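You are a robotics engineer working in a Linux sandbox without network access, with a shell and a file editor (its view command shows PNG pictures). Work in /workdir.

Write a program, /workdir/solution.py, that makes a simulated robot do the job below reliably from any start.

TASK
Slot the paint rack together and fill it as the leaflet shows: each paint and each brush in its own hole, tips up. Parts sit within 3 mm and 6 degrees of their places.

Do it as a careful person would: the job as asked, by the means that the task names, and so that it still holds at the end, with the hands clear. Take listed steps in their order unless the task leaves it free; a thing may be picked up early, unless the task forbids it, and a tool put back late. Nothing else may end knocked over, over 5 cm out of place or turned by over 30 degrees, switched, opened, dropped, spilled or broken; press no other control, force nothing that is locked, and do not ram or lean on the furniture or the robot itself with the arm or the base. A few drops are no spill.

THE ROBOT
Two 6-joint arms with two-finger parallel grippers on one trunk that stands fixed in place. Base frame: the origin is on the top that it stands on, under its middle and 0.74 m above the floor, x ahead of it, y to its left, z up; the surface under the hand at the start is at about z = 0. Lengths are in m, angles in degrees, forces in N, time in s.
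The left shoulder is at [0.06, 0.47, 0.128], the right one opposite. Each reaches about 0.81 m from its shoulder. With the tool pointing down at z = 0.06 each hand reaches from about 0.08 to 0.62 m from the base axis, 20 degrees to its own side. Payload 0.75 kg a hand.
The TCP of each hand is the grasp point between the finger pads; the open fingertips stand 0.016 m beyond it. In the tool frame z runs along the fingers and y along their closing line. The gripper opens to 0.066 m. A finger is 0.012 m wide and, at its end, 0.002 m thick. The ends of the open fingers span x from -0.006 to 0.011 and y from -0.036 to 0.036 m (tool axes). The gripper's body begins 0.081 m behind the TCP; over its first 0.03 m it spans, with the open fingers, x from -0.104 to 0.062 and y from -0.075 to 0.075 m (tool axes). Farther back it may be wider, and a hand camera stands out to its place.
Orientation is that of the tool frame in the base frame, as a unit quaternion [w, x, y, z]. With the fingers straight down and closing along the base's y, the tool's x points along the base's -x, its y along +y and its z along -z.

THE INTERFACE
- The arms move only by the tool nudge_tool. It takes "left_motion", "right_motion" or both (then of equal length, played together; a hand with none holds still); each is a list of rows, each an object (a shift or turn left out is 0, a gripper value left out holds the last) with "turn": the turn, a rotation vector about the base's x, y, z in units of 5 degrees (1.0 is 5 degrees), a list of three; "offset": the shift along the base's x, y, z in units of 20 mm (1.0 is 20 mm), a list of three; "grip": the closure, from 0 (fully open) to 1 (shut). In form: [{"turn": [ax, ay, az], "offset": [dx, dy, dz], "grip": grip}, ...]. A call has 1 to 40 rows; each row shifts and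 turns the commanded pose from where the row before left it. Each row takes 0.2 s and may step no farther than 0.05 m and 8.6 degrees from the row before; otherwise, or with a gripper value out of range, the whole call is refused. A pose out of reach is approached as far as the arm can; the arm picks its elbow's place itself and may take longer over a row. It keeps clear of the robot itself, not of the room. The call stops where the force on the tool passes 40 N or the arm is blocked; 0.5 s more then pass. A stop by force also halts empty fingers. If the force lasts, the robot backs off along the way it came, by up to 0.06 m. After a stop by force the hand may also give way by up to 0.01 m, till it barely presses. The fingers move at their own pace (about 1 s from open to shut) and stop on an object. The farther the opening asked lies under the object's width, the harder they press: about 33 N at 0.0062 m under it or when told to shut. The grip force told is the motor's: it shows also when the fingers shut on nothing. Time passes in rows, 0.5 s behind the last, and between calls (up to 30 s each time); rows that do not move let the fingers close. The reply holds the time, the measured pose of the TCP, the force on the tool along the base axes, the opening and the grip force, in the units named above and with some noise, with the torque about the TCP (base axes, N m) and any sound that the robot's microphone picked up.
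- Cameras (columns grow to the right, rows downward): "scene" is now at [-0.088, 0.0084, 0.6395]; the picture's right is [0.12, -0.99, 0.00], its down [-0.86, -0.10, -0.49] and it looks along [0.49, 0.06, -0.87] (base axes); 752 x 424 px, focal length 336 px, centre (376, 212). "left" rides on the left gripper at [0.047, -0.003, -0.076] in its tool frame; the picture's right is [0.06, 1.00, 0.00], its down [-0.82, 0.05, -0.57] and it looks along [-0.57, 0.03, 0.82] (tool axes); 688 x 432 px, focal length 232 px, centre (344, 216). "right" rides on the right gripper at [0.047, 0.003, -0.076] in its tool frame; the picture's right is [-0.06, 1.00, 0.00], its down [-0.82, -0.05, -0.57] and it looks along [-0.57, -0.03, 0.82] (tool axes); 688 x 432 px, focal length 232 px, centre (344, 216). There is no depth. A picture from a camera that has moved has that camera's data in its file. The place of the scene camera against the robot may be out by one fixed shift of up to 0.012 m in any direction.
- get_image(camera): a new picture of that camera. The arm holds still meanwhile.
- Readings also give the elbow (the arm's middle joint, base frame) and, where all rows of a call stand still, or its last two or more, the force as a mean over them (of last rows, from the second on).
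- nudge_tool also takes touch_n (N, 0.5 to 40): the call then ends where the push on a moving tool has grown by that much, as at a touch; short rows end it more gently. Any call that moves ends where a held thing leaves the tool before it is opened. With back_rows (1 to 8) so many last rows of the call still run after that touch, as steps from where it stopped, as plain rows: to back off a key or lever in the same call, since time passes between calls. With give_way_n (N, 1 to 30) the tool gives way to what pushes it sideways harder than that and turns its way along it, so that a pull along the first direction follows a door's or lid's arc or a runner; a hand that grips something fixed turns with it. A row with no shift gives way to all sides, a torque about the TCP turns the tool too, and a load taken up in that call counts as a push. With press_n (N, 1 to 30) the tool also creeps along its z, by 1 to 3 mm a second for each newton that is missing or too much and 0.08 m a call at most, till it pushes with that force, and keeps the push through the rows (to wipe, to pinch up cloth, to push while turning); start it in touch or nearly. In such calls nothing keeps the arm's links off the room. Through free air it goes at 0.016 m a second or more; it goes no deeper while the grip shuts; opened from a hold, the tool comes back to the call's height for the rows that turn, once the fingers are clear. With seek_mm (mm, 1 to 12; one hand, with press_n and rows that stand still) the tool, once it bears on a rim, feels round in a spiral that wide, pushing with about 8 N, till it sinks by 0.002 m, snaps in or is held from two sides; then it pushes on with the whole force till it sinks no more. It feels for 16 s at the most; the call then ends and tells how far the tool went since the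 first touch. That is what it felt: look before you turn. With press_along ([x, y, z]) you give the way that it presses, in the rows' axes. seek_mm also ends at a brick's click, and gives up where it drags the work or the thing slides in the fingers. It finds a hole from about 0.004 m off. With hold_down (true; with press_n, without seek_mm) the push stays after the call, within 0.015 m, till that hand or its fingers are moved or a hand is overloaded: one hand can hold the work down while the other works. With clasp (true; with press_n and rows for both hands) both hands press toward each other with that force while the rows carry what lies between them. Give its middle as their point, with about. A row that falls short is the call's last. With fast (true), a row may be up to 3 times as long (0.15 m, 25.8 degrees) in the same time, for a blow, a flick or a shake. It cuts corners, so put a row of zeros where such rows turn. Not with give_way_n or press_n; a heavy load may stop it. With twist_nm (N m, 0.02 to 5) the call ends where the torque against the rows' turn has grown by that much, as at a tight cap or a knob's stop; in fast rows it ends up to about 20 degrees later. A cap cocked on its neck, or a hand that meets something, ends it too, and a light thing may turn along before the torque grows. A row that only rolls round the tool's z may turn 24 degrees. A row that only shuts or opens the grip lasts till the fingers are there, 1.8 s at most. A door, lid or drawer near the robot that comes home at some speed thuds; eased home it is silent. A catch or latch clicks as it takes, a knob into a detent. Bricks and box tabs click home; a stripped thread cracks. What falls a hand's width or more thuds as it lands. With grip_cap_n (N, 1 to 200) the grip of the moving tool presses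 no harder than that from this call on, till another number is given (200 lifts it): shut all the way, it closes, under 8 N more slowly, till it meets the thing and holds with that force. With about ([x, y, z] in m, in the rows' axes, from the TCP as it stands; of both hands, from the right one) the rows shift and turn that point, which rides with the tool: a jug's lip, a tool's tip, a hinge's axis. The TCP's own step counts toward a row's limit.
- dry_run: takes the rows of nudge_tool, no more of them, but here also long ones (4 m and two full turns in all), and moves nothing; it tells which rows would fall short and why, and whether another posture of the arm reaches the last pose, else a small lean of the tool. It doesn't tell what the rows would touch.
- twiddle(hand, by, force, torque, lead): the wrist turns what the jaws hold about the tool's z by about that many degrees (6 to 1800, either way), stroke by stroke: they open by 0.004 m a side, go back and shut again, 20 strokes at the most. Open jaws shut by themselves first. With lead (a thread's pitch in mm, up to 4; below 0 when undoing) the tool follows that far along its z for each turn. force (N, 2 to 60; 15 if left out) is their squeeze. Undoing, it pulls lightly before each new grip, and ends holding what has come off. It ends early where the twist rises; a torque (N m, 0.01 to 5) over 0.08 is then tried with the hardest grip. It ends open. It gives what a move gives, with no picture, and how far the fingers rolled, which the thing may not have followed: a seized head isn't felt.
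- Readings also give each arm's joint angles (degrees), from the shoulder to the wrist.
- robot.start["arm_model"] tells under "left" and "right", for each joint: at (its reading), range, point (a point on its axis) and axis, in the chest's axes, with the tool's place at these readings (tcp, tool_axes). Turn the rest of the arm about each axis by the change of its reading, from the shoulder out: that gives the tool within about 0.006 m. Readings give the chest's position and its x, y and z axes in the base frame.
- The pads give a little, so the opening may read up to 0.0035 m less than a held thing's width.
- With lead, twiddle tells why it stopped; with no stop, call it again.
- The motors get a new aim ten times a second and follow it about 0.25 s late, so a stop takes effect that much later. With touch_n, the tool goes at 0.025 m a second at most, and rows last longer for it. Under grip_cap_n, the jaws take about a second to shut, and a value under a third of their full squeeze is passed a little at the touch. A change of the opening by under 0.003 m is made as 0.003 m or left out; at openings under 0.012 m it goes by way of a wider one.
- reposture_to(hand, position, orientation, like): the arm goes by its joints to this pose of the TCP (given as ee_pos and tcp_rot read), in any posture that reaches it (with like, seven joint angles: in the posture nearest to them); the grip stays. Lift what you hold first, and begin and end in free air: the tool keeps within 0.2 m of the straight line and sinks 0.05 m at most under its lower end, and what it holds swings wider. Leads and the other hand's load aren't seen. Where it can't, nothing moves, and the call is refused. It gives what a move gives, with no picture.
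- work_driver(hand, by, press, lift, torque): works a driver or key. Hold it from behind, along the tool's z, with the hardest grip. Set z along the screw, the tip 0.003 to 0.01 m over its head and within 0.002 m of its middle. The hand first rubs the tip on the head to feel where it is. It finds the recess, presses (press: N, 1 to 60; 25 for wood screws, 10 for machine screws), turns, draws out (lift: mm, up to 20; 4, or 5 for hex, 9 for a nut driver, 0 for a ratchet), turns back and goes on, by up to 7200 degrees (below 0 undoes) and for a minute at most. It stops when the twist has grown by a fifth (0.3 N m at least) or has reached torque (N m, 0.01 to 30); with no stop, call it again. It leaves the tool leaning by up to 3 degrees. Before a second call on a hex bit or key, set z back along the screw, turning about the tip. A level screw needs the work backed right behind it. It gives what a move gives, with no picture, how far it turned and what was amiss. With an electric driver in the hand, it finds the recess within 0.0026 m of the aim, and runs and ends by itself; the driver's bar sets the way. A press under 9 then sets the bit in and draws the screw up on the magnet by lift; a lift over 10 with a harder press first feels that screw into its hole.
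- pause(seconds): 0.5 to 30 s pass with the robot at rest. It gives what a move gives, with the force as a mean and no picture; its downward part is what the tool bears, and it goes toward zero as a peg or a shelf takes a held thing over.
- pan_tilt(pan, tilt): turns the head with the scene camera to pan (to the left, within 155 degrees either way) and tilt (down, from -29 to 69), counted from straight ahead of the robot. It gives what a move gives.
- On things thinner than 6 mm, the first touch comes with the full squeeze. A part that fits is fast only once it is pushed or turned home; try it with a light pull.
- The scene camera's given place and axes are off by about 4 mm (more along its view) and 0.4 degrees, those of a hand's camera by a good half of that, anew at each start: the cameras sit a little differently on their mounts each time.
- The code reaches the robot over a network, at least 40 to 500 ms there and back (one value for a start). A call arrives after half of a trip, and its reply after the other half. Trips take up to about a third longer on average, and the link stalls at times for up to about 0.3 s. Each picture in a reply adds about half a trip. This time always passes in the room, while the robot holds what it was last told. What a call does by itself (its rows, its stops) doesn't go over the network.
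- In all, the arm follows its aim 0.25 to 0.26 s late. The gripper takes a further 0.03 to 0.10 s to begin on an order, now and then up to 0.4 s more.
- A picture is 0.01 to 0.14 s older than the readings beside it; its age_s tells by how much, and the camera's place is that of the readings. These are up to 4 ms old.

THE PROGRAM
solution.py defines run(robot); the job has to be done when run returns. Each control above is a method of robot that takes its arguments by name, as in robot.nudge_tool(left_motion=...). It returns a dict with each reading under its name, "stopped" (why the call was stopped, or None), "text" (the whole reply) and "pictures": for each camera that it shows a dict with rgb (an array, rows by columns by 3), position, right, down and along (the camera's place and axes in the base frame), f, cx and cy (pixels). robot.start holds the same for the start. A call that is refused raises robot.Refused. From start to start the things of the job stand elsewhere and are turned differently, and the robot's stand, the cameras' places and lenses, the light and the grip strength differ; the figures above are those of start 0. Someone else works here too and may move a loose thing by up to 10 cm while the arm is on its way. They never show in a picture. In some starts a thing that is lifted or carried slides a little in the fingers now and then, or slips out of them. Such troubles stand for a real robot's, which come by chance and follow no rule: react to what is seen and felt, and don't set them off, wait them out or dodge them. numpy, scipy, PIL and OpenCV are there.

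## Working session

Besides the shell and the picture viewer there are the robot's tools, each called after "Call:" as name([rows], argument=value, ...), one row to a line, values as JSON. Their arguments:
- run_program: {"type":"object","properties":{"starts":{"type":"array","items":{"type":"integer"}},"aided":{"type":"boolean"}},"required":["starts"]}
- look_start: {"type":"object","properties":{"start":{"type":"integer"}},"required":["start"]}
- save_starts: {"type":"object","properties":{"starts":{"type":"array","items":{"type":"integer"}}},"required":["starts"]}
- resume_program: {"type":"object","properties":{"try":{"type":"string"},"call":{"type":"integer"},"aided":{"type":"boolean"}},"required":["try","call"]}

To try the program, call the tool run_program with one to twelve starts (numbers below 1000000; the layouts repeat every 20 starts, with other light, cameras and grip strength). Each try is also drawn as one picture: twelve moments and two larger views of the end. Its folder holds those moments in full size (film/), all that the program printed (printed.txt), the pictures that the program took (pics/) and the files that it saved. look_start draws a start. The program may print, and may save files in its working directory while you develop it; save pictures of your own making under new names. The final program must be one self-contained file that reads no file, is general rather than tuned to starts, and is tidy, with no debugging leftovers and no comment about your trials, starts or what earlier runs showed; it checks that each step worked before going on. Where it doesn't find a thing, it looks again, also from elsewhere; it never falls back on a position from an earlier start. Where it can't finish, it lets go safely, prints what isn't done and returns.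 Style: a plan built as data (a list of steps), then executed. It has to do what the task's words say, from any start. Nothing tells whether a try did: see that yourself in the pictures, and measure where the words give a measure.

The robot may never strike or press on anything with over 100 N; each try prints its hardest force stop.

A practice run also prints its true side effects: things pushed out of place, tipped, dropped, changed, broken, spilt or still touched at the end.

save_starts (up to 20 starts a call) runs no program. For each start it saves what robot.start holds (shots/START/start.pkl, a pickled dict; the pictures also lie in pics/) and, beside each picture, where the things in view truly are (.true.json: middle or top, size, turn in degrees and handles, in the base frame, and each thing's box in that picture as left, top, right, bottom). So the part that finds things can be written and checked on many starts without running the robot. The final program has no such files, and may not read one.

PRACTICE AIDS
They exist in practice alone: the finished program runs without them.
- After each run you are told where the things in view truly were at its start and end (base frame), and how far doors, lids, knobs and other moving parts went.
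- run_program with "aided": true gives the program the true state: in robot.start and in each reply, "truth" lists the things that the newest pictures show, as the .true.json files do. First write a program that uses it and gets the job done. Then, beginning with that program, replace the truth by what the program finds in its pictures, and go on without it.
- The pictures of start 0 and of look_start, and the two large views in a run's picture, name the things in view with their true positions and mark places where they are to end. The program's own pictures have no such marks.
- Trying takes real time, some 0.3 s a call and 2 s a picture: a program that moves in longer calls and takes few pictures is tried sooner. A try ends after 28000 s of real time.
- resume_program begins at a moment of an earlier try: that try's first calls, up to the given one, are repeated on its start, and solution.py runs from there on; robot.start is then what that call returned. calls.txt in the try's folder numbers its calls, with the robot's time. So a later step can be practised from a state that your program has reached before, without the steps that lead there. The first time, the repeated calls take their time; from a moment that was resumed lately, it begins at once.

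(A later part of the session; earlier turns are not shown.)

```bash
cd /workdir && cat src/00_head.py src/10_mat.py src/20_arm.py src/30_kit.py
```

```text
"""Slots the paint rack together and fills it as its leaflet shows.

The grid of the cutting mat tells where each camera truly is, and from that both arms are
calibrated. The parts are found by their colours and measured by their edges, on the table and in
the fingers. The leaflet is written down as a list of steps; each one is planned against a model
of the room, carried out and checked.
"""
import itertools
from dataclasses import dataclass
from functools import cached_property

import cv2
import numpy as np
from scipy.optimize import least_squares, linear_sum_assignment
from scipy.sparse.csgraph import dijkstra
from scipy.spatial.distance import cdist
from scipy.spatial.transform import Rotation

MM = 0.001
DEG = np.pi / 180
UNITS = np.repeat([MM, DEG], 3)
X, Y, Z = np.eye(3)


class Setback(Exception):
    """Something did not go as planned; the step may be tried again."""


# ------------------------------------------------------------------------------------------------
# Poses: 4 x 4 matrices, singly or in stacks
# ------------------------------------------------------------------------------------------------

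def pose(place=(0, 0, 0), axes=np.eye(3)):
    place, axes = np.asarray(place, float), np.asarray(axes, float)
    out = np.zeros(np.broadcast_shapes(place.shape[:-1], axes.shape[:-2]) + (4, 4))
    out[..., :3, :3], out[..., :3, 3], out[..., 3, 3] = axes, place, 1
    return out


def shift(x=0.0, y=0.0, z=0.0):
    return pose((x, y, z))


def spin(axis, angle):
    """The turn about the x (0), y (1) or z (2) axis."""
    out = np.zeros(np.shape(angle) + (4, 4))
    i, j = (axis + 1) % 3, (axis + 2) % 3
    out[..., axis, axis] = out[..., 3, 3] = 1
    out[..., i, i] = out[..., j, j] = np.cos(angle)
    out[..., j, i] = np.sin(angle)
    out[..., i, j] = -out[..., j, i]
    return out


def inverse(frame):
    axes = np.swapaxes(frame[..., :3, :3], -1, -2)
    return pose(-(axes @ frame[..., :3, 3:])[..., 0], axes)


def carry(frame, points):
    """Points given in a frame, expressed in that frame's parent."""
    points = np.asarray(points, float)
    if points.ndim == 1:
        return frame[..., :3, :3] @ points + frame[..., :3, 3]
    return points @ np.swapaxes(frame[..., :3, :3], -1, -2) + frame[..., None, :3, 3]


def turn_matrix(vector):
    return Rotation.from_rotvec(vector).as_matrix()


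def turn_between(first, second):
    """The rotation vector, in the parent's axes, that takes the first pose to the second."""
    relative = second[..., :3, :3] @ np.swapaxes(first[..., :3, :3], -1, -2)
    return Rotation.from_matrix(relative).as_rotvec()


def difference(first, second):
    """Shift and rotation vector, in the parent's axes, from the first pose to the second."""
    return np.concatenate([second[..., :3, 3] - first[..., :3, 3], turn_between(first, second)], -1)


def displaced(frame, change):
    """The pose that differs from `frame` by `change`."""
    change = np.asarray(change, float)
    return pose(frame[:3, 3] + change[..., :3], turn_matrix(change[..., 3:]) @ frame[:3, :3])


def apart(first, second):
    """Distance and angle between two poses."""
    change = difference(first, second)
    return length(change[..., :3]), length(change[..., 3:])


def straight(first, second, step, turn_step=3 * DEG):
    """Poses along the straight way, without the first one."""
    distance, angle = apart(first, second)
    count = int(max(distance / step, angle / turn_step)) + 1
    return displaced(first, np.arange(1, count + 1)[:, None] / count * difference(first, second))


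def on_table(x, y, heading=0.0, z=0.0):
    return shift(x, y, z) @ spin(2, heading)


def heading_of(frame):
    return np.arctan2(frame[1, 0], frame[0, 0])


def length(vectors):
    return np.linalg.norm(vectors, axis=-1)


def unit(vectors):
    return vectors / np.maximum(length(vectors), 1e-12)[..., None]


# ------------------------------------------------------------------------------------------------
# The cutting mat: its grid tells where a camera truly is
# ------------------------------------------------------------------------------------------------

GRID = 12.7 * MM
HEAVY_EVERY = 4


def reported_pose(picture):
    left, _, right = np.linalg.svd(np.array([picture[k] for k in ("right", "down", "along")]).T)
    return pose(picture["position"], left @ right)


def bluish(colours):
    red, green, blue = cv2.split(colours)
    return (blue > 1.2 * red + 4) & (green > 1.05 * red) & (blue > 1.04 * green) & (blue > 35)


def mat_lines(rgb):
    """Points on the mat's light lines: pixel places, normals of the lines and their strengths."""
    blue = bluish(cv2.GaussianBlur(rgb.astype(np.float32), (0, 0), 1))
    on_mat = cv2.erode(blue.astype(np.uint8), np.ones((5, 5), np.uint8), borderValue=0) > 0
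    light = cv2.GaussianBlur(np.log(rgb.astype(np.float32).sum(2) + 20), (0, 0), 1)
    du, dv, duu, dvv, duv = (cv2.Sobel(light, cv2.CV_32F, a, b) * (a + b) / 8
                             for a, b in ((1, 0), (0, 1), (2, 0), (0, 2), (1, 1)))
    spread = np.hypot((duu - dvv) / 2, duv)
    strength = spread - (duu + dvv) / 2
    v, u = np.nonzero(on_mat & (strength > 0.004) & (np.abs(2 * spread - strength) < 0.45 * strength))
    angle = np.arctan2(-2 * duv[v, u], dvv[v, u] - duu[v, u]) / 2
    normals = np.stack([np.cos(angle), np.sin(angle)], 1)
    slope = du[v, u] * normals[:, 0] + dv[v, u] * normals[:, 1]
    to_crest = (slope / strength[v, u])[:, None] * normals
    crest = np.abs(to_crest).max(1) < 0.55
    return (np.stack([u, v], 1) + to_crest + 0.5)[crest], normals[crest], strength[v, u][crest]


def number_lines(spots, middle, family):
    """Numbers the lines of one family in a small patch; also tells which points sit on one."""
    across, along = ((spots - middle) / GRID).T[[family, 1 - family]]
    warps = np.arange(-0.24, 0.25, 0.02)
    waves = np.exp(2j * np.pi * np.outer(1 + warps, across)) @ np.exp(2j * np.pi * np.outer(along, warps))
    i, j = np.unravel_index(np.argmax(np.abs(waves)), waves.shape)
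    phase = np.angle(waves[i, j]) / (2 * np.pi)
    count = (1 + warps[i]) * across + warps[j] * along - phase
    return np.round(count) + np.round(middle[family] / GRID + phase), np.abs(count - np.round(count)) < 0.15


def camera_over_mat(picture, guess):
    """The camera's pose, counted from a crossing of heavy lines as `guess` is, or None."""
    pixels, normals, strength = mat_lines(picture["rgb"])
    rays = np.c_[(pixels - (picture["cx"], picture["cy"])) / picture["f"], np.ones(len(pixels))]
    axes, height = guess[:3, :3], guess[2, 3]
    planes = np.abs(np.c_[normals, -(normals * rays[:, :2]).sum(1)] @ axes.T)[:, :2]
    family = planes.argmax(1)
    ways = rays @ axes.T
    fall = np.maximum(-ways[:, 2], 1e-3)
    slant = np.choose(family, ways.T[:2]) / fall
    pixel_size = length(axes[family, :2] + slant[:, None] * axes[2, :2]) / fall * height / picture["f"]
    usable = (GRID / pixel_size > 4.5) & (planes.min(1) < 0.45 * planes.max(1))
    if usable.sum() < 600:
        return None
    kept = np.flatnonzero(usable & (strength > 0.35 * np.percentile(strength[usable], 75)))
    kept = np.random.default_rng(0).permutation(kept)[:6000]
    rays, family, strength, pixel_size = rays[kept], family[kept], strength[kept], pixel_size[kept]
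    spots = guess[:2, 3] + ways[kept, :2] / fall[kept, None] * height

    seeds = spots[:150]
    near = length(seeds[:, None] - spots) < 35 * MM
    richness = np.minimum(*(near @ ((family == k) * np.sqrt(pixel_size)) for k in (0, 1)))
    prior = 1 / np.array([0.03, 0.03, 0.01, 0.08, 0.08, 0.08]) ** 2
    for _ in range(3):
        seed = seeds[np.argmax(richness)]
        richness[length(seeds - seed) < 40 * MM] *= 0.1
        reach = length(spots - seed)
        numbers, weights, camera = np.zeros(len(rays)), np.zeros(len(rays)), guess
        for k in (0, 1):
            patch = (reach < 35 * MM) & (family == k)
            numbers[patch], weights[patch] = number_lines(spots[patch], seed, k)
        for radius in (0, 0, 0.045, 0.06, 0.085, 0.12, 0.18, 0.3, 2, 2, 2):
            ways = rays @ camera[:3, :3].T
            slant = -np.choose(family, ways.T[:2]) / ways[:, 2]
            across = camera[family, 3] + camera[2, 3] * slant
            if radius:
                numbers = np.round(across / GRID)
            miss = (across - numbers * GRID) / pixel_size
            if radius:
                weights = (reach < radius) / (1 + (miss / (0.5 if radius > 1 else 1)) ** 2) ** 2
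            by_shift = np.c_[family == 0, family == 1, slant]
            by_turn = np.cross(ways, by_shift) * (-camera[2, 3] / ways[:, 2:])
            slopes = np.c_[by_shift, by_turn] / pixel_size[:, None]
            weighted = slopes.T * weights
            camera = displaced(camera, np.linalg.solve(weighted @ slopes + np.diag(prior),
                                                       -weighted @ miss - prior * difference(guess, camera)))
        hits = np.abs(miss) < 0.7
        if hits.mean() > 0.7:
            break
    else:
        return None

    period = GRID * HEAVY_EVERY
    for k in (0, 1):
        lines = [strength[hits & (family == k) & (numbers % HEAVY_EVERY == n)] for n in range(HEAVY_EVERY)]
        if min(map(len, lines)) < 10:
            return None
        camera[k, 3] -= GRID * np.argmax([np.log(line).mean() for line in lines])
        camera[k, 3] += period * np.round((guess[k, 3] - camera[k, 3]) / period)
    return camera


class Mat:
    """The frame that everything is measured in: fixed to the mat, and close to the base frame."""

    def __init__(self, pictures):
        period = GRID * HEAVY_EVERY
        phases = np.zeros(2, complex)
        for picture in pictures:
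            reported = reported_pose(picture)
            found = camera_over_mat(picture, reported)
            if found is not None:
                phases += np.exp(2j * np.pi * (reported - found)[:2, 3] / period)
        self.crossing = shift(*np.angle(phases) / (2 * np.pi) * period)

    def locate(self, picture, guess):
        found = camera_over_mat(picture, inverse(self.crossing) @ guess)
        return None if found is None else self.crossing @ found


# ------------------------------------------------------------------------------------------------
# An arm: its links, how it truly differs from its readings, and how its soft joints follow
# ------------------------------------------------------------------------------------------------

UPPER_ARM, ELBOW_CRANK, FOREARM, WRIST_TO_TCP = 0.3, 0.05955, 0.3, 0.1997
JOINT_LOW = np.array([-60, -95, 24, -168, 14, -170]) * DEG
JOINT_HIGH = np.array([150, 66, 165, 168, 122, 170]) * DEG
FULL_OPENING = 0.066
FINGERS_DOWN = spin(1, np.pi)

# Spread of: the stand's shift and tilt, the joints' zeros, the camera's shift and turn on its mount.
ERROR_SPREAD = np.r_[np.array([8, 8, 2]) * MM, np.array([0.5, 0.5, 0.8, 0.6, 0.6, 2.5, 2.5, 3]) * DEG,
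                     np.array([1.5, 1.5, 4]) * MM, np.array([0.15, 0.15, 0.15]) * DEG]


class Arm:
    def __init__(self, side, start):
        model = start["arm_model"][side]
        self.side = side
        self.sign = 1 if side == "right" else -1
        self.shoulder = np.add(model["point"][1], (0, 0, start["chest position"][2]))
        self.joints = np.delete(model["at"], 2) * DEG
        self.reported_mount = inverse(self.read_pose(self.joints)) @ reported_pose(start["pictures"][side])
        self.aim, self.aim_known = self.joints, False
        self.opening = start[side + "_width"]
        self.held = self.in_hand = None
        self.sightings = []
        self.set_errors(np.zeros(len(ERROR_SPREAD)))

    def set_errors(self, errors):
        self.errors = errors
        self.stand = pose(self.shoulder + errors[:3], turn_matrix([*errors[3:5], 0]))
        self.zeros = errors[5:11]
        self.mount = self.reported_mount @ pose(errors[11:14], turn_matrix(errors[14:17]))

    def links(self, joints):
        """The frames of the upper arm, the forearm and the tool, counted from the shoulder."""
        waist, lift, elbow, roll, bend, twist = np.moveaxis(joints, -1, 0)
        upper = spin(2, self.sign * waist) @ spin(1, lift)
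        fore = upper @ shift(ELBOW_CRANK, 0, UPPER_ARM) @ spin(1, elbow)
        wrist = fore @ shift(z=FOREARM) @ spin(2, self.sign * roll) @ spin(1, bend)
        return upper, fore, wrist @ spin(2, self.sign * twist) @ shift(z=WRIST_TO_TCP)

    def solve(self, tool):
        """Joint angles for a tool pose counted from the shoulder; a stretched arm if it is too far."""
        wrist = carry(tool, (0, 0, -WRIST_TO_TCP))
        upper, span = np.hypot(UPPER_ARM, ELBOW_CRANK), length(wrist)
        waist = np.arctan2(wrist[..., 1], wrist[..., 0])
        slope = np.arctan2(length(wrist[..., :2]), wrist[..., 2])
        at_shoulder = np.arccos(np.clip((upper ** 2 + span ** 2 - FOREARM ** 2) / (2 * upper * span), -1, 1))
        at_wrist = np.arccos(np.clip((FOREARM ** 2 + span ** 2 - upper ** 2) / (2 * FOREARM * span), -1, 1))
        lift = slope - at_shoulder - np.arctan2(ELBOW_CRANK, UPPER_ARM)
        rest = spin(1, -slope - at_wrist) @ spin(2, -waist) @ tool
        return np.stack([self.sign * waist, lift, slope + at_wrist - lift,
                         self.sign * np.arctan2(rest[..., 1, 2], rest[..., 0, 2]),
                         np.arccos(np.clip(rest[..., 2, 2], -1, 1)),
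                         self.sign * np.arctan2(rest[..., 2, 1], -rest[..., 2, 0])], -1)

    def read_pose(self, joints):
        return pose(self.shoulder) @ self.links(joints)[2]

    def read_joints(self, tool):
        return self.solve(pose(-self.shoulder) @ tool)

    def tool_at(self, joints):
        """Where the tool truly is when the joints read so."""
        return self.stand @ self.links(joints + self.zeros)[2]

    def joints_for(self, tool):
        """What the joints read when the tool truly is there."""
        return self.solve(inverse(self.stand) @ tool) - self.zeros

    @property
    def tool(self):
        return self.tool_at(self.joints)

    @staticmethod
    def within_range(joints, slack=0.0):
        return ((joints > JOINT_LOW - slack) & (joints < JOINT_HIGH + slack)).all(-1)

    def take_readings(self, reply):
        """Joins the joint angles with the finer reading of the tool's pose."""
        joints = np.delete(reply[self.side + "_joint angles"], 2) * DEG
        w, *vector = reply[self.side + "_tcp_rot"]
        read = pose(reply[self.side + "_ee_pos"], Rotation.from_quat([*vector, w]).as_matrix())
        here, noise = self.read_pose(joints), np.repeat([1e-4, 8e-4], 3)
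        slopes = difference(here, self.read_pose(joints + 1e-5 * np.eye(6))) / 1e-5 / noise
        self.joints = joints + np.linalg.solve(slopes @ slopes.T + np.eye(6) / 5e-4 ** 2,
                                               slopes @ (difference(here, read) / noise))
        self.opening = reply[self.side + "_width"]

    def joints_in(self, picture):
        return self.read_joints(reported_pose(picture) @ inverse(self.reported_mount))

    def calibrate(self, joints, camera):
        """Adds a true pose of the hand's camera and fits the arm's errors to all of them."""
        self.sightings.append((joints, camera))
        all_joints, cameras = map(np.array, zip(*self.sightings))
        noise = np.repeat([0.2 * MM, 0.04 * DEG], 3)

        def misfit(scaled):
            self.set_errors(scaled * ERROR_SPREAD)
            return np.r_[(difference(self.tool_at(all_joints) @ self.mount, cameras) / noise).ravel(), scaled]

        fit = least_squares(misfit, self.errors / ERROR_SPREAD, loss="soft_l1", f_scale=3, max_nfev=15)
        self.set_errors(fit.x * ERROR_SPREAD)

    def dead_band(self, joints):
        """How far the aim has to lie from each joint to move it down (first row) or up in angle."""
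        wrist = carry(self.links(joints)[1], (0, 0, FOREARM))
        lever = length(wrist[:2]) / 0.5
        return np.array([[-0.24, -0.1 - 1.7 * lever, -0.9, -0.2, -0.3, -0.2],
                         [0.08, 0.15 - 0.5 * lever, -0.05, 0.2, 0.3, 0.15]]) * DEG

    def aims_along(self, postures):
        """The aims that draw the joints through the postures."""
        lead, aims = self.aim - self.joints, []
        for before, joints in zip([self.joints, *postures], postures):
            lead = np.clip(lead + 8 * (joints - before), *self.dead_band(joints))
            aims.append(joints + lead)
        return aims

    def aim_toward(self, goal, carried, tolerance):
        """The next aim that brings a frame carried by the tool nearer to its goal. As few joints as
        will do are stirred, harder each time that they stick; the others rest in their dead bands."""
        here = self.tool @ carried
        wanted = difference(here, goal) / tolerance
        slopes = difference(here, self.tool_at(self.joints + 1e-4 * np.eye(6)) @ carried) / 1e-4 / tolerance
        stirred = np.array(list(itertools.product((0, 1), repeat=6)))
        effects = stirred[:, :, None] * slopes
        steps = np.linalg.solve(effects @ np.swapaxes(effects, 1, 2) + np.eye(6) / DEG ** 2,
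                                effects @ wanted[:, None])[..., 0]
        costs = length(steps @ slopes - wanted) ** 2 + length(steps / DEG) ** 2 + stirred @ (1, 3, 1.5, 2, 3, 1)
        step = steps[np.argmin(costs)]
        low, high = self.dead_band(self.joints)
        rest, half = self.joints + (low + high) / 2, (high - low) / 2
        push = np.clip(np.sign(step) * (self.aim - rest) + 0.05 * DEG, 0.8 * half, half + 0.6 * DEG)
        return rest + np.sign(step) * push + 0.7 * np.clip(step, -2 * DEG, 2 * DEG)


# ------------------------------------------------------------------------------------------------
# The kit: shapes in mm, each upright on its z = 0 and turned as it is in the rack
# (x to the right as seen from the front, y to the back)
# ------------------------------------------------------------------------------------------------

@dataclass(eq=False)
class Shape:
    balls: np.ndarray           # middles and radii of balls that stand for it
    boxes: np.ndarray = None    # boards: low and high corners of the boxes they are made of
    rims: np.ndarray = None     # boards: points on the faces' rims, the rims' directions, the faces' normals
    profile: np.ndarray = None  # round things: heights, radii and slopes of the surface's normal


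def rectangle(x, y, wide, deep):
    return np.array([x, y]) + np.array([(-1, -1), (1, -1), (1, 1), (-1, 1)]) * (wide / 2, deep / 2)


def circle(x, y, diameter):
    angles = np.linspace(0, 2 * np.pi, diameter + 6, endpoint=False)
    return np.array([x, y]) + np.c_[np.cos(angles), np.sin(angles)] * diameter / 2 / np.cos(angles[1] / 2)


def packed(low, high, largest):
    """Balls that fill a box."""
    low, high = np.array(low, float), np.array(high, float)
    radius = min(largest, (high - low).min() / 2)
    counts = np.ceil((high - low - 2 * radius) / max(1.3 * radius, 9) - 0.01).astype(int) + 1
    rows = map(np.linspace, low + radius, high - radius, counts)
    return np.array([(*middle, radius) for middle in itertools.product(*rows)])


def board(plane, thickness, outline, holes=(), blocks=None):
    """A cut board; `plane` is the frame in its middle that outline and holes are drawn in."""
    axes, middle = plane[:3, :3], plane[:3, 3]
    rims = []
    for loop in [np.array(outline, float)] + [hole[::-1] for hole in holes]:
        corners = loop @ axes[:, :2].T + middle
        for first, second in zip(corners, np.roll(corners, -1, 0)):
            count = max(1, int(length(second - first) / 2.3) - 1)
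            for point, side in itertools.product(np.linspace(first, second, count + 2)[1:-1], (1, -1)):
                normal = side * axes[:, 2]
                rims.append([(point + normal * thickness / 2) * MM, side * unit(second - first), normal])
    blocks = blocks or [(*np.min(outline, 0), *np.max(outline, 0))]
    boxes = np.sort([carry(plane, [(a, b, -thickness / 2), (c, d, thickness / 2)]) for a, b, c, d in blocks], 1)
    balls = np.vstack([packed(low, high, 5) for low, high in boxes])
    return Shape(balls * MM, boxes * MM, np.array(rims))


def slab(wide, deep, high, holes=()):
    return board(shift(z=high / 2), high, rectangle(0, 0, wide, deep), holes)


def turned(*stations):
    """A round thing, from its heights and diameters."""
    heights, radii = (np.array(stations, float) / (1, 2)).T
    z = np.arange(1, heights[-1], 1.5)
    slopes = (np.interp(z - 0.2, heights, radii) - np.interp(z + 0.2, heights, radii)) / 0.4
    profile = np.c_[z, np.interp(z, heights, radii), np.arctan(slopes)]
    foot = [(0, radii[0], -slope) for slope in np.arange(3, 90, 4) * DEG]
    z = np.arange(radii[0], heights[-1] - radii[-1] + 1, 4)
    balls = np.c_[0 * z, 0 * z, z, np.hypot(z[:, None] - profile[:, 0], profile[:, 1]).min(1)]
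    return Shape(balls * MM, profile=np.vstack([foot, profile]) * (MM, MM, 1))


ALONG_RACK = pose(axes=np.c_[X, Z, -Y])
ACROSS_RACK = pose(axes=np.c_[Y, Z, X])
TAB_SLOTS = [rectangle(x, 0, 7, 17) for x in (-86, 86)]

BASE = slab(204, 128, 12, [rectangle(x, y, 6.6, 20.6) for x in (-86, 86) for y in (-30, 30)]
            + [rectangle(x, -31, 7, 7) for x in (-60, 60)])
RISER = slab(160, 40, 30)
UPPER_PLATE = slab(196, 44, 6, TAB_SLOTS + [circle(x, 0, 26) for x in (-60, -20, 20, 60)])
LOWER_PLATE = slab(196, 44, 6, TAB_SLOTS + [circle(x, 0, 26 if abs(x) < 40 else 9) for x in (-60, -20, 20, 60)])
SIDE_PANEL = board(ACROSS_RACK, 6,
                   [(-56, 9), (-40, 9), (-40, 0), (-20, 0), (-20, 9), (20, 9), (20, 0), (40, 0), (40, 9), (56, 9),
                    (56, 71), (50.5, 71), (50.5, 41), (43.5, 41), (43.5, 71), (26, 71), (26, 80.6), (10, 80.6),
                    (10, 71), (-6, 71), (-6, 39), (-23, 39), (-23, 48.6), (-39, 48.6), (-39, 39), (-56, 39)],
                   blocks=[(-56, 9, 56, 39), (-6, 9, 43.5, 71), (50.5, 9, 56, 71), (-40, 0, -20, 12),
                           (20, 0, 40, 12), (-39, 36, -23, 49), (10, 68, 26, 81)])
BACK_PANEL = board(ALONG_RACK, 6,
                   [(-98, 0), (-89.5, 0), (-89.5, 33), (-82.5, 33), (-82.5, 0), (82.5, 0), (82.5, 33), (89.5, 33),
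                    (89.5, 0), (98, 0), (98, 100), (-98, 100)],
                   blocks=[(-98, 33, 98, 100), (-82.5, 0, 82.5, 36), (-98, 0, -89.5, 36), (89.5, 0, 98, 36)])
BOTTLE = turned((0, 24), (46, 24), (54, 17), (55, 16.5), (67, 16.5), (70, 8), (79, 6))
BRUSH = turned((0, 5), (40, 7.3), (60, 8), (80, 10.8), (102, 10.8), (113, 7), (134, 5), (148, 2))
HOLDER = slab(110, 128, 25)
BRUSH_STAND = slab(44, 96, 40)
LEAFLET = board(spin(0, 63 * DEG), 1, rectangle(0, 148.5, 420, 297))
LEAFLET.boxes = np.array([[(-210, z / 2, z), (210, 195 if z else 20, z + 15)] for z in range(0, 265, 15)]) * MM
LEAFLET.balls = packed(*LEAFLET.boxes[0] / MM, 8) * MM


@dataclass(eq=False)
class Thing:
    name: str
    shape: Shape
    colour: str = "wood"
    pose: np.ndarray = None
    riders: tuple = ()  # things that sit in it, with their poses counted from it

    def at(self, frame):
        return Thing(self.name, self.shape, self.colour, frame, self.riders)

    @property
    def pieces(self):
        return [self, *(rider.at(self.pose @ rider.pose) for rider in self.riders)]

    @property
    def middle(self):
        return carry(self.pose, self.shape.balls[:, :3].mean(0))
```

```bash
cd /workdir && cat src/40_room.py src/50_fit.py src/60_find.py
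```

```text
# ------------------------------------------------------------------------------------------------
# Solids: how near they come to each other, and what they hide
# ------------------------------------------------------------------------------------------------

FAR = 30 * MM
FINGERTIPS = np.array([4, 0, 14]) * MM


def finger_balls():
    """The finger on the tool's +y side, in mm, with the gripper shut."""
    heights = (-16, 0, 20, 28, 45, 60, 80)
    balls = []
    for height in (-15, -13, -10, -7, -3, 2, 8, 15, 23, 32, 42, 53, 66):
        inner = 0.085 * (height + 16)
        outer, low, high = (np.interp(height, heights, row) for row in (
            (2, 10, 19, 22, 26, 26, 26), (-1, -10, -20, -24, -27, -20, -20), (9, 13, 19, 21, 30, 20, 20)))
        radius = (outer - inner) / 2
        balls += [(x, inner + radius, -height, radius) for x in np.linspace(low + radius, high - radius, 4)]
    return np.array(balls)


FINGER = finger_balls() * MM
PALM = np.vstack([packed((-30, -77, -101), (26, 77, -74), 14), packed((-110, -27, -135), (-38, 27, -83), 20),
                  [(52, 0, -81, 16), (35, 0, -95, 14), (-12, 0, -115, 28)]]) * MM
WRIST_BALLS = np.linspace((0, 0, -145, 42), (0, 0, -205, 42), 4) * MM
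FOREARM_BALLS = np.linspace((0, 0, 0, 45), (0, 0, 250, 30), 11) * MM
UPPER_ARM_BALLS = packed((-20, -50, 130), (30, 50, 325), 25) * MM


def carry_balls(frame, balls):
    middles = carry(frame, balls[:, :3])
    return np.concatenate([middles, np.broadcast_to(balls[:, 3:], middles.shape[:-1] + (1,))], -1)


def hand_balls(opening):
    finger = FINGER + (0, opening / 2, 0, 0)
    return np.vstack([finger, finger * (1, -1, 1, 1), PALM])


def arm_parts(arm, joints, opening):
    """The frames of an arm's hand, wrist, forearm and upper arm, each with its balls."""
    upper, fore, tool = (arm.stand @ link for link in arm.links(joints + arm.zeros))
    return [(tool, hand_balls(opening)), (tool, WRIST_BALLS), (fore, FOREARM_BALLS), (upper, UPPER_ARM_BALLS)]


def arm_solids(arm, joints, opening):
    return [cluster("arm", balls, frame) for frame, balls in arm_parts(arm, joints, opening)]


def cluster(name, balls, frame=np.eye(4)):
    return Thing(name, Shape(np.array(balls, float)), pose=frame)


def block(name, low, high, frame=np.eye(4)):
    return Thing(name, Shape(None, np.array([[low, high]], float)), pose=frame)


def bounds(shape):
    if shape.boxes is not None:
        return shape.boxes[:, 0].min(0), shape.boxes[:, 1].max(0)
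    middles, radii = shape.balls[:, :3], shape.balls[:, 3:]
    return (middles - radii).min(0), (middles + radii).max(0)


def clearance(balls, solids):
    """For each set of balls in a stack, the least gap to the solids, up to FAR."""
    flat = balls.reshape(-1, 4)
    middles, radii = np.ascontiguousarray(flat[:, :3].T), flat[:, 3].copy()
    gaps = np.full(len(flat), FAR)
    for solid in solids:
        low, high = bounds(solid.shape)
        back = inverse(solid.pose)
        local = back[:3, :3] @ middles + back[:3, 3:]
        outside = np.abs(local - (low + high)[:, None] / 2) - (high - low)[:, None] / 2
        near = np.flatnonzero(outside.max(0) - radii < gaps)
        points, shape = local.T[near], solid.shape
        if shape.boxes is not None:
            beyond = np.maximum(shape.boxes[:, 0] - points[:, None], points[:, None] - shape.boxes[:, 1])
            distance = length(np.maximum(beyond, 0)) + np.minimum(beyond.max(2), 0)
        else:
            distance = cdist(points, shape.balls[:, :3]) - shape.balls[:, 3]
        gaps[near] = np.minimum(gaps[near], distance.min(1) - radii[near])
    return gaps.reshape(balls.shape[:-1]).min(-1)


def hidden(points, eye, solids):
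    """Which of the points lie behind one of the solids, seen from the eye."""
    out = np.zeros(len(points), bool)
    for solid in solids:
        back, shape = inverse(solid.pose), solid.shape
        starts = carry(back, points)
        ways = carry(back, eye) - starts + 1e-9
        if shape.boxes is not None:
            walls = shape.boxes + np.array([[0.3], [-0.3]]) * MM
            times = (walls[:, :, :, None] - starts.T) / ways.T
            enter, leave = times.min(1).max(1), times.max(1).min(1)
            out |= (np.maximum(enter, 0) < np.minimum(leave, 1)).any(0)
        else:
            middles, reach, ways = shape.balls[:, :3], length(ways)[:, None], unit(ways)
            along = ways @ middles.T - (ways * starts).sum(1)[:, None]
            inside = cdist(starts, middles, "sqeuclidean") - along ** 2 < (shape.balls[:, 3] - 0.4 * MM) ** 2
            out |= (inside & (along > 0) & (along < reach - shape.balls[:, 3])).any(1)
    return out


# ------------------------------------------------------------------------------------------------
# Measuring: a shape's edges are laid on the edges in the pictures
# ------------------------------------------------------------------------------------------------

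COARSE = 4
WOODINESS = np.array([1.0, 0.2, -0.8])
BRIGHTNESS = np.ones(3) / 3
PALETTE = {
    "mat": [(69, 93, 124), (36, 53, 76), (115, 138, 165)],
    "wood": [(228, 209, 172), (135, 120, 96), (165, 128, 88)],
    "black": [(27, 30, 35), (21, 26, 36)],
    "grey": [(90, 94, 101), (64, 71, 86)],
    "white": [(200, 199, 196), (150, 158, 174)],
    "yellow": [(150, 122, 48)], "brown": [(80, 51, 38)], "green": [(57, 96, 47)],
    "orange": [(150, 72, 38)], "teal": [(34, 84, 86)],
}


def tints(colours):
    """Brightness and hue, each in units of how much it varies on one thing."""
    return np.log(np.add(colours, 10.0)) @ np.array([[0.8, 12, 0], [0.8, -12, -10], [0.8, 0, 10]])


class View:
    """A picture with its camera's true pose, and with how far off the robot is where it shows."""

    def __init__(self, picture, camera, robot_balls):
        self.camera, self.eye = camera, camera[:3, 3]
        self.focus, self.centre = picture["f"], np.array([picture["cx"], picture["cy"]]) - 0.5
        self.colours = cv2.GaussianBlur(picture["rgb"].astype(np.float32), (0, 0), 0.6)
        self.size = np.array(self.colours.shape[1::-1])
        v, u = np.mgrid[:self.size[1]:COARSE, :self.size[0]:COARSE] + COARSE / 2
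        rays = unit(np.stack([u - self.centre[0], v - self.centre[1], 0 * u + self.focus], -1))
        middles = carry(inverse(camera), robot_balls[:, :3])
        distance, radii = length(middles), robot_balls[:, 3] + 3 * MM
        rim = np.sqrt(np.maximum(distance ** 2 - radii ** 2, 0))
        self.robot_distance = np.full(u.shape, np.inf, np.float32)
        for ball in np.argsort(-rim):
            if rim[ball] > 0.8 * radii[ball]:
                self.robot_distance[rays @ middles[ball] > rim[ball]] = rim[ball] - 5 * MM
        self.layers = {}

    @cached_property
    def tints(self):
        """The pixels' tints, with the camera's cast and the light's strength taken out by the mat's colour."""
        on_mat = self.colours[bluish(self.colours)]
        return tints(self.colours * (PALETTE["mat"][0] / np.median(on_mat, 0) if len(on_mat) > 3000 else 1))

    @cached_property
    def labels(self):
        """For each pixel, the number of the nearest colour in the palette."""
        flat = self.tints.reshape(-1, 3)
        misfits = [cdist(tints(shades), flat).min(0) for shades in PALETTE.values()]
        return np.argmin(misfits, 0).astype(np.int8).reshape(self.colours.shape[:2])

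    def pixels(self, points):
        local = carry(inverse(self.camera), points)
        return local[..., :2] / np.maximum(local[..., 2:], 1e-4) * self.focus + self.centre

    def shows(self, points):
        pixels = self.pixels(points)
        inside = ((pixels > 4) & (pixels < self.size - 5)).all(-1)
        u, v = (pixels * inside[:, None] / COARSE).astype(int).T
        return inside & (length(points - self.eye) < self.robot_distance[v, u])

    def read(self, image, points):
        u, v = np.clip(self.pixels(points) + 0.5, 0, self.size - 1).astype(int).T
        return image[v, u]

    def sample(self, pixels):
        return cv2.remap(self.colours, pixels.astype(np.float32), None, cv2.INTER_CUBIC,
                         borderMode=cv2.BORDER_REPLICATE)


def edges_of(thing, eye):
    """Points on a thing's edges as seen from the eye, the ways across them, and what lies inside:
    a light face (1), a round side (0), or the background of a dark cut edge (-1)."""
    eye = carry(inverse(thing.pose), eye)
    if thing.shape.profile is None:
        points, along, facing = np.moveaxis(thing.shape.rims, 1, 0)
        rays = unit(eye - points)
        across, slant = unit(np.cross(along, rays)), (rays * facing).sum(1)
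        cut_edge_shows = (rays * np.cross(along, facing)).sum(1) > 0.3
        kinds = np.where(slant > 0.1, 1, -1)
        kept = (slant > 0.1) | cut_edge_shows
    else:
        z, radius, slope = np.tile(thing.shape.profile, (2, 1)).T
        cosine = (radius - np.tan(slope) * (eye[2] - z)) / length(eye[:2])
        angle = np.arctan2(eye[1], eye[0]) + np.repeat([1, -1], len(z) // 2) * np.arccos(np.clip(cosine, -1, 1))
        outward = np.c_[np.cos(angle), np.sin(angle)]
        points, across = np.c_[outward * radius[:, None], z], unit(np.c_[outward, np.tan(slope)])
        before_itself = hidden(points + 0.2 * unit(points - eye), eye, [thing.at(np.eye(4))])
        kinds, kept = np.zeros(len(z), int), (np.abs(cosine) < 1) & ~before_itself
    return carry(thing.pose, points[kept]), across[kept] @ thing.pose[:3, :3].T, kinds[kept]


def all_edges_of(thing, eye):
    return map(np.concatenate, zip(*(edges_of(piece, eye) for piece in thing.pieces)))


def sharpness(thing, camera, others):
    """How much a hand's camera in that pose would tell of the thing's pose."""
    points, across, kinds = (values[::3] for values in all_edges_of(thing, camera[:3, 3]))
    x, y, depth = carry(inverse(camera), points).T
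    above_fingers = (np.abs(x) < 1.3 * depth) & (y > -0.88 * depth) & (y < -0.2 * depth)
    kept = above_fingers & (kinds >= 0)
    kept[kept] = ~hidden(points[kept], camera[:3, 3], others)
    slopes = np.c_[across, np.cross(points - thing.pose[:3, 3], across) / 0.05][kept] / depth[kept, None]
    return np.linalg.slogdet(np.eye(6) + 0.1 * slopes.T @ slopes)[1]


def steps_across(view, pixels, normals, kinds, reach):
    """For each pixel on lines across the expected edges: how well a step of colour there suits, and
    where exactly it lies."""
    offsets = np.arange(-reach - 3, reach + 4)
    strips = view.sample(pixels[:, None] + offsets[:, None] * normals[:, None])
    steepness = length(strips[:, 3:-1] - strips[:, 1:-3])
    before, here, after = steepness[:, :-2], steepness[:, 1:-1], steepness[:, 2:]
    places = offsets[3:-3] + (after - before) / np.maximum(4 * here - 2 * before - 2 * after, 1e-3)
    inner, outer = (strips[:, :-6] + strips[:, 1:-5]) / 2, (strips[:, 5:-1] + strips[:, 6:]) / 2
    step, kinds = inner - outer, kinds[:, None]
    contrast = np.minimum(length(step), 1.5 * here) / ((inner + outer) @ BRIGHTNESS + 60)
    light_face = (inner[..., 0] > 0.9 * inner[..., 2]) * np.where(
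        step @ WOODINESS > 0, 1, 0.5 * (inner @ BRIGHTNESS > 0.5 * (outer @ BRIGHTNESS)))
    cut_edge = (step @ BRIGHTNESS > 0) & (outer[..., 0] > 0.75 * outer[..., 2])
    round_side = inner[..., 2] < 1.22 * inner[..., :2].max(-1) + 8
    suits = np.choose(kinds + 1, [cut_edge, round_side, light_face])
    return (here >= before) * (here > after) * suits * np.clip((contrast - 0.04) / 0.14, 0, 1), places


def edge_evidence(thing, views, others, pivot, spread, widest):
    """How the expected edges move with the thing's pose, and the steps of colour beside them."""
    lines = []
    for view in views:
        points, across, kinds = all_edges_of(thing, view.eye)
        kept = np.flatnonzero(view.shows(points))
        kept = kept[::1 + len(kept) * len(views) // 2500]
        kept = kept[~hidden(points[kept], view.eye, thing.pieces + others)]
        if len(kept) > 5:
            points, across = points[kept], across[kept]
            normals = (across @ view.camera[:3, :3])[:, :2]
            scale = view.focus / ((points - view.eye) @ view.camera[:3, 2]) / length(normals)
            across = across @ pivot[:3, :3]
            slopes = np.c_[across, np.cross(carry(inverse(pivot), points), across)] * scale[:, None] * spread
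            lines.append((slopes, view, view.pixels(points), unit(normals), kinds[kept]))
    if not lines:
        return None
    slopes = np.vstack([line[0] for line in lines])
    reach = int(np.clip(2.5 * np.percentile(length(slopes), 90), 3, widest))
    suits, places = map(np.vstack, zip(*(steps_across(*line[1:], reach) for line in lines)))
    return slopes, suits, places, np.concatenate([np.where(line[4] < 0, 0.4, 1) for line in lines])


def likeliest_change(slopes, suits, weights):
    """Searches ever more narrowly for the change of pose that brings most edges onto steps."""
    random = np.random.default_rng(0)
    some = random.permutation(len(slopes))[:500]
    slopes, suits, weights = slopes[some], np.pad(suits[some], ((0, 0), (1, 1))), weights[some]
    middle, scatter, width = np.zeros(6), np.eye(6), suits.shape[1]
    for _ in range(10):
        blur = np.clip(0.25 * np.sqrt(((slopes @ scatter) * slopes).sum(1).mean()), 0.7, 4)
        table = cv2.GaussianBlur(cv2.dilate(suits, np.ones((1, 2 * int(blur) + 1))), (6 * int(blur) + 5, 1), blur)
        trials = random.multivariate_normal(middle, scatter, 400, method="cholesky")
        columns = np.clip(trials @ slopes.T + width / 2, 0, width - 1).astype(int)
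        merit = table.take(columns + width * np.arange(len(slopes))) @ weights
        best = trials[np.argsort(-merit * (1 - 0.005 * (trials ** 2).sum(1)))[:25]]
        middle, scatter = best.mean(0), 0.9 * np.cov(best.T) + 0.2 * scatter
    return middle


@dataclass
class Fit:
    pose: np.ndarray
    match: float  # the share of the expected edges that are there
    edges: float  # how many edge points were in sight


def fit(thing, views, others, pivot, spread):
    """Fits a thing's pose. `spread` tells how far (mm, degrees) it may be from where it is expected,
    along and about the axes of the frame `pivot`; `others` may hide it."""
    spread = np.multiply(spread, UNITS)
    total, change = np.zeros(6), np.eye(4)
    for searched in (1, 0.35, 0, 0):
        evidence = edge_evidence(thing.at(change @ thing.pose), views, others, change @ pivot,
                                 spread * (searched or 1), 45 if searched else 3)
        if evidence is None:
            return Fit(thing.pose, 0, 0)
        slopes, suits, places, weights = evidence
        step = searched * likeliest_change(slopes, suits, weights) if searched else np.zeros(6)
        for tolerance in () if searched else (1.5, 1.0, 0.7, 0.7):
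            misses = places - (slopes @ step)[:, None]
            merits = suits / (1 + (misses / tolerance) ** 2) ** 2
            nearest = np.arange(len(slopes)), merits.argmax(1)
            weighted = slopes.T * merits[nearest] * weights
            step += np.linalg.solve(weighted @ slopes + np.eye(6), weighted @ misses[nearest] - total - step)
        total += step
        change = change @ pivot @ displaced(np.eye(4), step * spread) @ inverse(pivot)
    there = ((suits > 0.25) & (np.abs(places - (slopes @ step)[:, None]) < 1)).any(1)
    return Fit(change @ thing.pose, there @ weights / (weights.sum() + 5), weights.sum())


# ------------------------------------------------------------------------------------------------
# Finding: where the views agree on a thing's colour, its outline is tried
# ------------------------------------------------------------------------------------------------

CELL = 3 * MM
MAP_X, MAP_Y = np.arange(-0.16, 0.78, CELL), np.arange(-0.7, 0.66, CELL)
UPRIGHT = np.eye(4)

# How each shape may rest on the table, and at which heights (mm) its colour then shows.
PLATE_STANCES = [(shift(z=z * MM), (z + 5,)) for z in (0, 7, 14)]
STANCES = {
    LEAFLET: [(UPRIGHT, (5,))],
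    BASE: [(UPRIGHT, (11,))],
    HOLDER: [(UPRIGHT, (24,))],
    BRUSH_STAND: [(UPRIGHT, (19, 38))],
    RISER: [(UPRIGHT, (29,))],
    UPPER_PLATE: PLATE_STANCES,
    LOWER_PLATE: PLATE_STANCES,
    SIDE_PANEL: [(shift(z=3 * MM) @ spin(1, turn * DEG), (5,)) for turn in (90, -90)],
    BACK_PANEL: [(shift(z=3 * MM) @ spin(0, 90 * DEG), (5,))],
    BOTTLE: [(UPRIGHT, (38, 60)), (shift(z=12 * MM) @ spin(1, 90 * DEG), (12,))],
    BRUSH: [(shift(z=2.5 * MM) @ spin(1, 88 * DEG), (5,))],
}


def colour_map(views, colour, height):
    """For each cell of a level layer, the share of the views that show that colour there."""
    votes, voters = np.zeros((2, len(MAP_X), len(MAP_Y)), np.float32)
    for view in views:
        if height not in view.layers:
            points = np.stack(np.meshgrid(MAP_X, MAP_Y, height * MM, indexing="ij"), -1).reshape(-1, 3)
            steep = length(points - view.eye) < 2.2 * (view.eye[2] - height * MM)
            labels = np.where(view.shows(points) & steep, view.read(view.labels, points), np.int8(-1))
            view.layers[height] = labels.reshape(votes.shape)
        votes += view.layers[height] == list(PALETTE).index(colour)
        voters += view.layers[height] >= 0
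    return votes / (voters + 0.2)


def likely_poses(thing, views, stance, heights):
    """Poses, the best first, in which the thing would cover its colour and not be ringed by it."""
    posed = thing.at(pose(-thing.at(stance).middle * (1, 1, 0)) @ stance)
    cells = int(length(np.subtract(*bounds(thing.shape))) / 2 / CELL) + 5
    offsets = np.arange(-cells, cells + 1) * CELL
    any_way_round = thing.shape.profile is not None and stance is UPRIGHT
    headings = np.zeros(1) if any_way_round else np.arange(0, 360, 6)
    scores = np.zeros((len(headings), len(MAP_X), len(MAP_Y)), np.float32)
    for height in heights:
        probes = np.stack(np.meshgrid(offsets, offsets, height * MM, 0, indexing="ij"), -1)[:, :, 0]
        gaps = clearance(probes, [posed])
        inside, ring = gaps < 0, (gaps > 3 * MM) & (gaps < 12 * MM)
        pattern = (inside / inside.sum() - 0.8 * ring / ring.sum()) / len(heights)
        layer = colour_map(views, thing.colour, height)
        for score, heading in zip(scores, headings):
            turn = cv2.getRotationMatrix2D((cells, cells), float(heading), 1)
            score += cv2.filter2D(layer, -1, cv2.warpAffine(pattern, turn, pattern.shape), borderType=0)
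    best = scores.max(0)
    peaks = np.argwhere((best == cv2.dilate(best, np.ones((11, 11)))) & (best > 0.17))
    return [(best[i, j], on_table(MAP_X[i], MAP_Y[j], headings[scores[:, i, j].argmax()] * DEG) @ posed.pose)
            for i, j in sorted(peaks, key=lambda peak: -best[tuple(peak)])]


def refine(thing, views, others, scale=1.0):
    """Fits a resting thing from a rough pose, as far as it is free to lie otherwise."""
    if thing.shape in (UPPER_PLATE, LOWER_PLATE):
        pivot, spread = thing.pose, (3, 3, 2, 6, 2.5, 2)
    elif thing.shape in (SIDE_PANEL, BACK_PANEL, BRUSH) and thing.pose[2, 2] > 0.7:
        pivot, spread = thing.pose, (1.5, 1.5, 0.3, 1, 1, 0.5)
    else:
        pivot, spread = pose(thing.middle), (3, 3, 0.2, 0.1, 0.1, 2)
    return fit(thing, views, others, pivot, np.multiply(spread, scale))


def lookalikes(thing):
    """What else a rough outline of the thing could be."""
    twin = {UPPER_PLATE: LOWER_PLATE, LOWER_PLATE: UPPER_PLATE}.get(thing.shape)
    turn = pose(thing.middle) @ spin(2, (90 if thing.shape is HOLDER else 180) * DEG) @ pose(-thing.middle)
    return [thing, Thing("twin", twin, pose=thing.pose) if twin else thing.at(turn @ thing.pose)]


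def least_match(thing):
    """Panels among other wood show fewer of their edges than the rest does."""
    return 0.35 if thing.shape in (SIDE_PANEL, BACK_PANEL, HOLDER, LEAFLET) else 0.5


def best_pose(thing, rough_poses, views, others):
    """The rough pose, refined, that the pictures bear out best; None if they bear out none."""
    best, most = None, 0
    for score, rough in rough_poses:
        fits = [(refine(each.at(refine(each, views, others, 2).pose), views, others), each.shape)
                for each in lookalikes(thing.at(rough))]
        found, shape = max(fits, key=lambda entry: entry[0].match)
        merit = found.match * np.sqrt(score)
        if shape is thing.shape and found.match > least_match(thing) + 0.05 and found.edges > 40 and merit > most:
            best, most = found.pose, merit
    return best


def search(thing, homes, views, others):
    """Looks for a thing in the poses where it belongs, then lying about on the table."""
    def free(rough_poses):
        return list(itertools.islice((rough for rough in rough_poses if not covered(thing.at(rough[1]), others)), 4))

    at_home = best_pose(thing, free((1, home) for home in homes), views, others)
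    if at_home is not None:
        return at_home
    return best_pose(thing, [rough for stance in STANCES[thing.shape]
                             for rough in free(likely_poses(thing, views, *stance))], views, others)


def covered(thing, solids):
    """Whether a good part of the thing would lie in the solids."""
    return (clearance(carry_balls(thing.pose, thing.shape.balls)[:, None], solids) < -4 * MM).mean() > 0.4


def tint_of(thing, views, others):
    points = carry(thing.pose, np.outer((0.4, 0.48, 0.56, 0.72), Z) * bounds(thing.shape)[1][2])
    seen = [view.read(view.tints, points)[view.shows(points) & ~hidden(points, view.eye, others)] for view in views]
    return np.median(np.vstack(seen + [tints(PALETTE[thing.colour][0])]), 0)


def sort_by_colour(things, views, solids):
    """Shares out the poses found among things of one shape so that the colours agree best."""
    found = [thing for thing in things if thing.pose is not None]
    seen = [tint_of(thing, views, [solid for solid in solids if solid is not thing]) for thing in found]
    misfits = cdist(np.reshape(seen, (-1, 3)), tints([PALETTE[thing.colour][0] for thing in things])) ** 2
    poses = {things[j]: found[i].pose for i, j in zip(*linear_sum_assignment(misfits))}
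    for thing in things:
        thing.pose = poses.get(thing)
```

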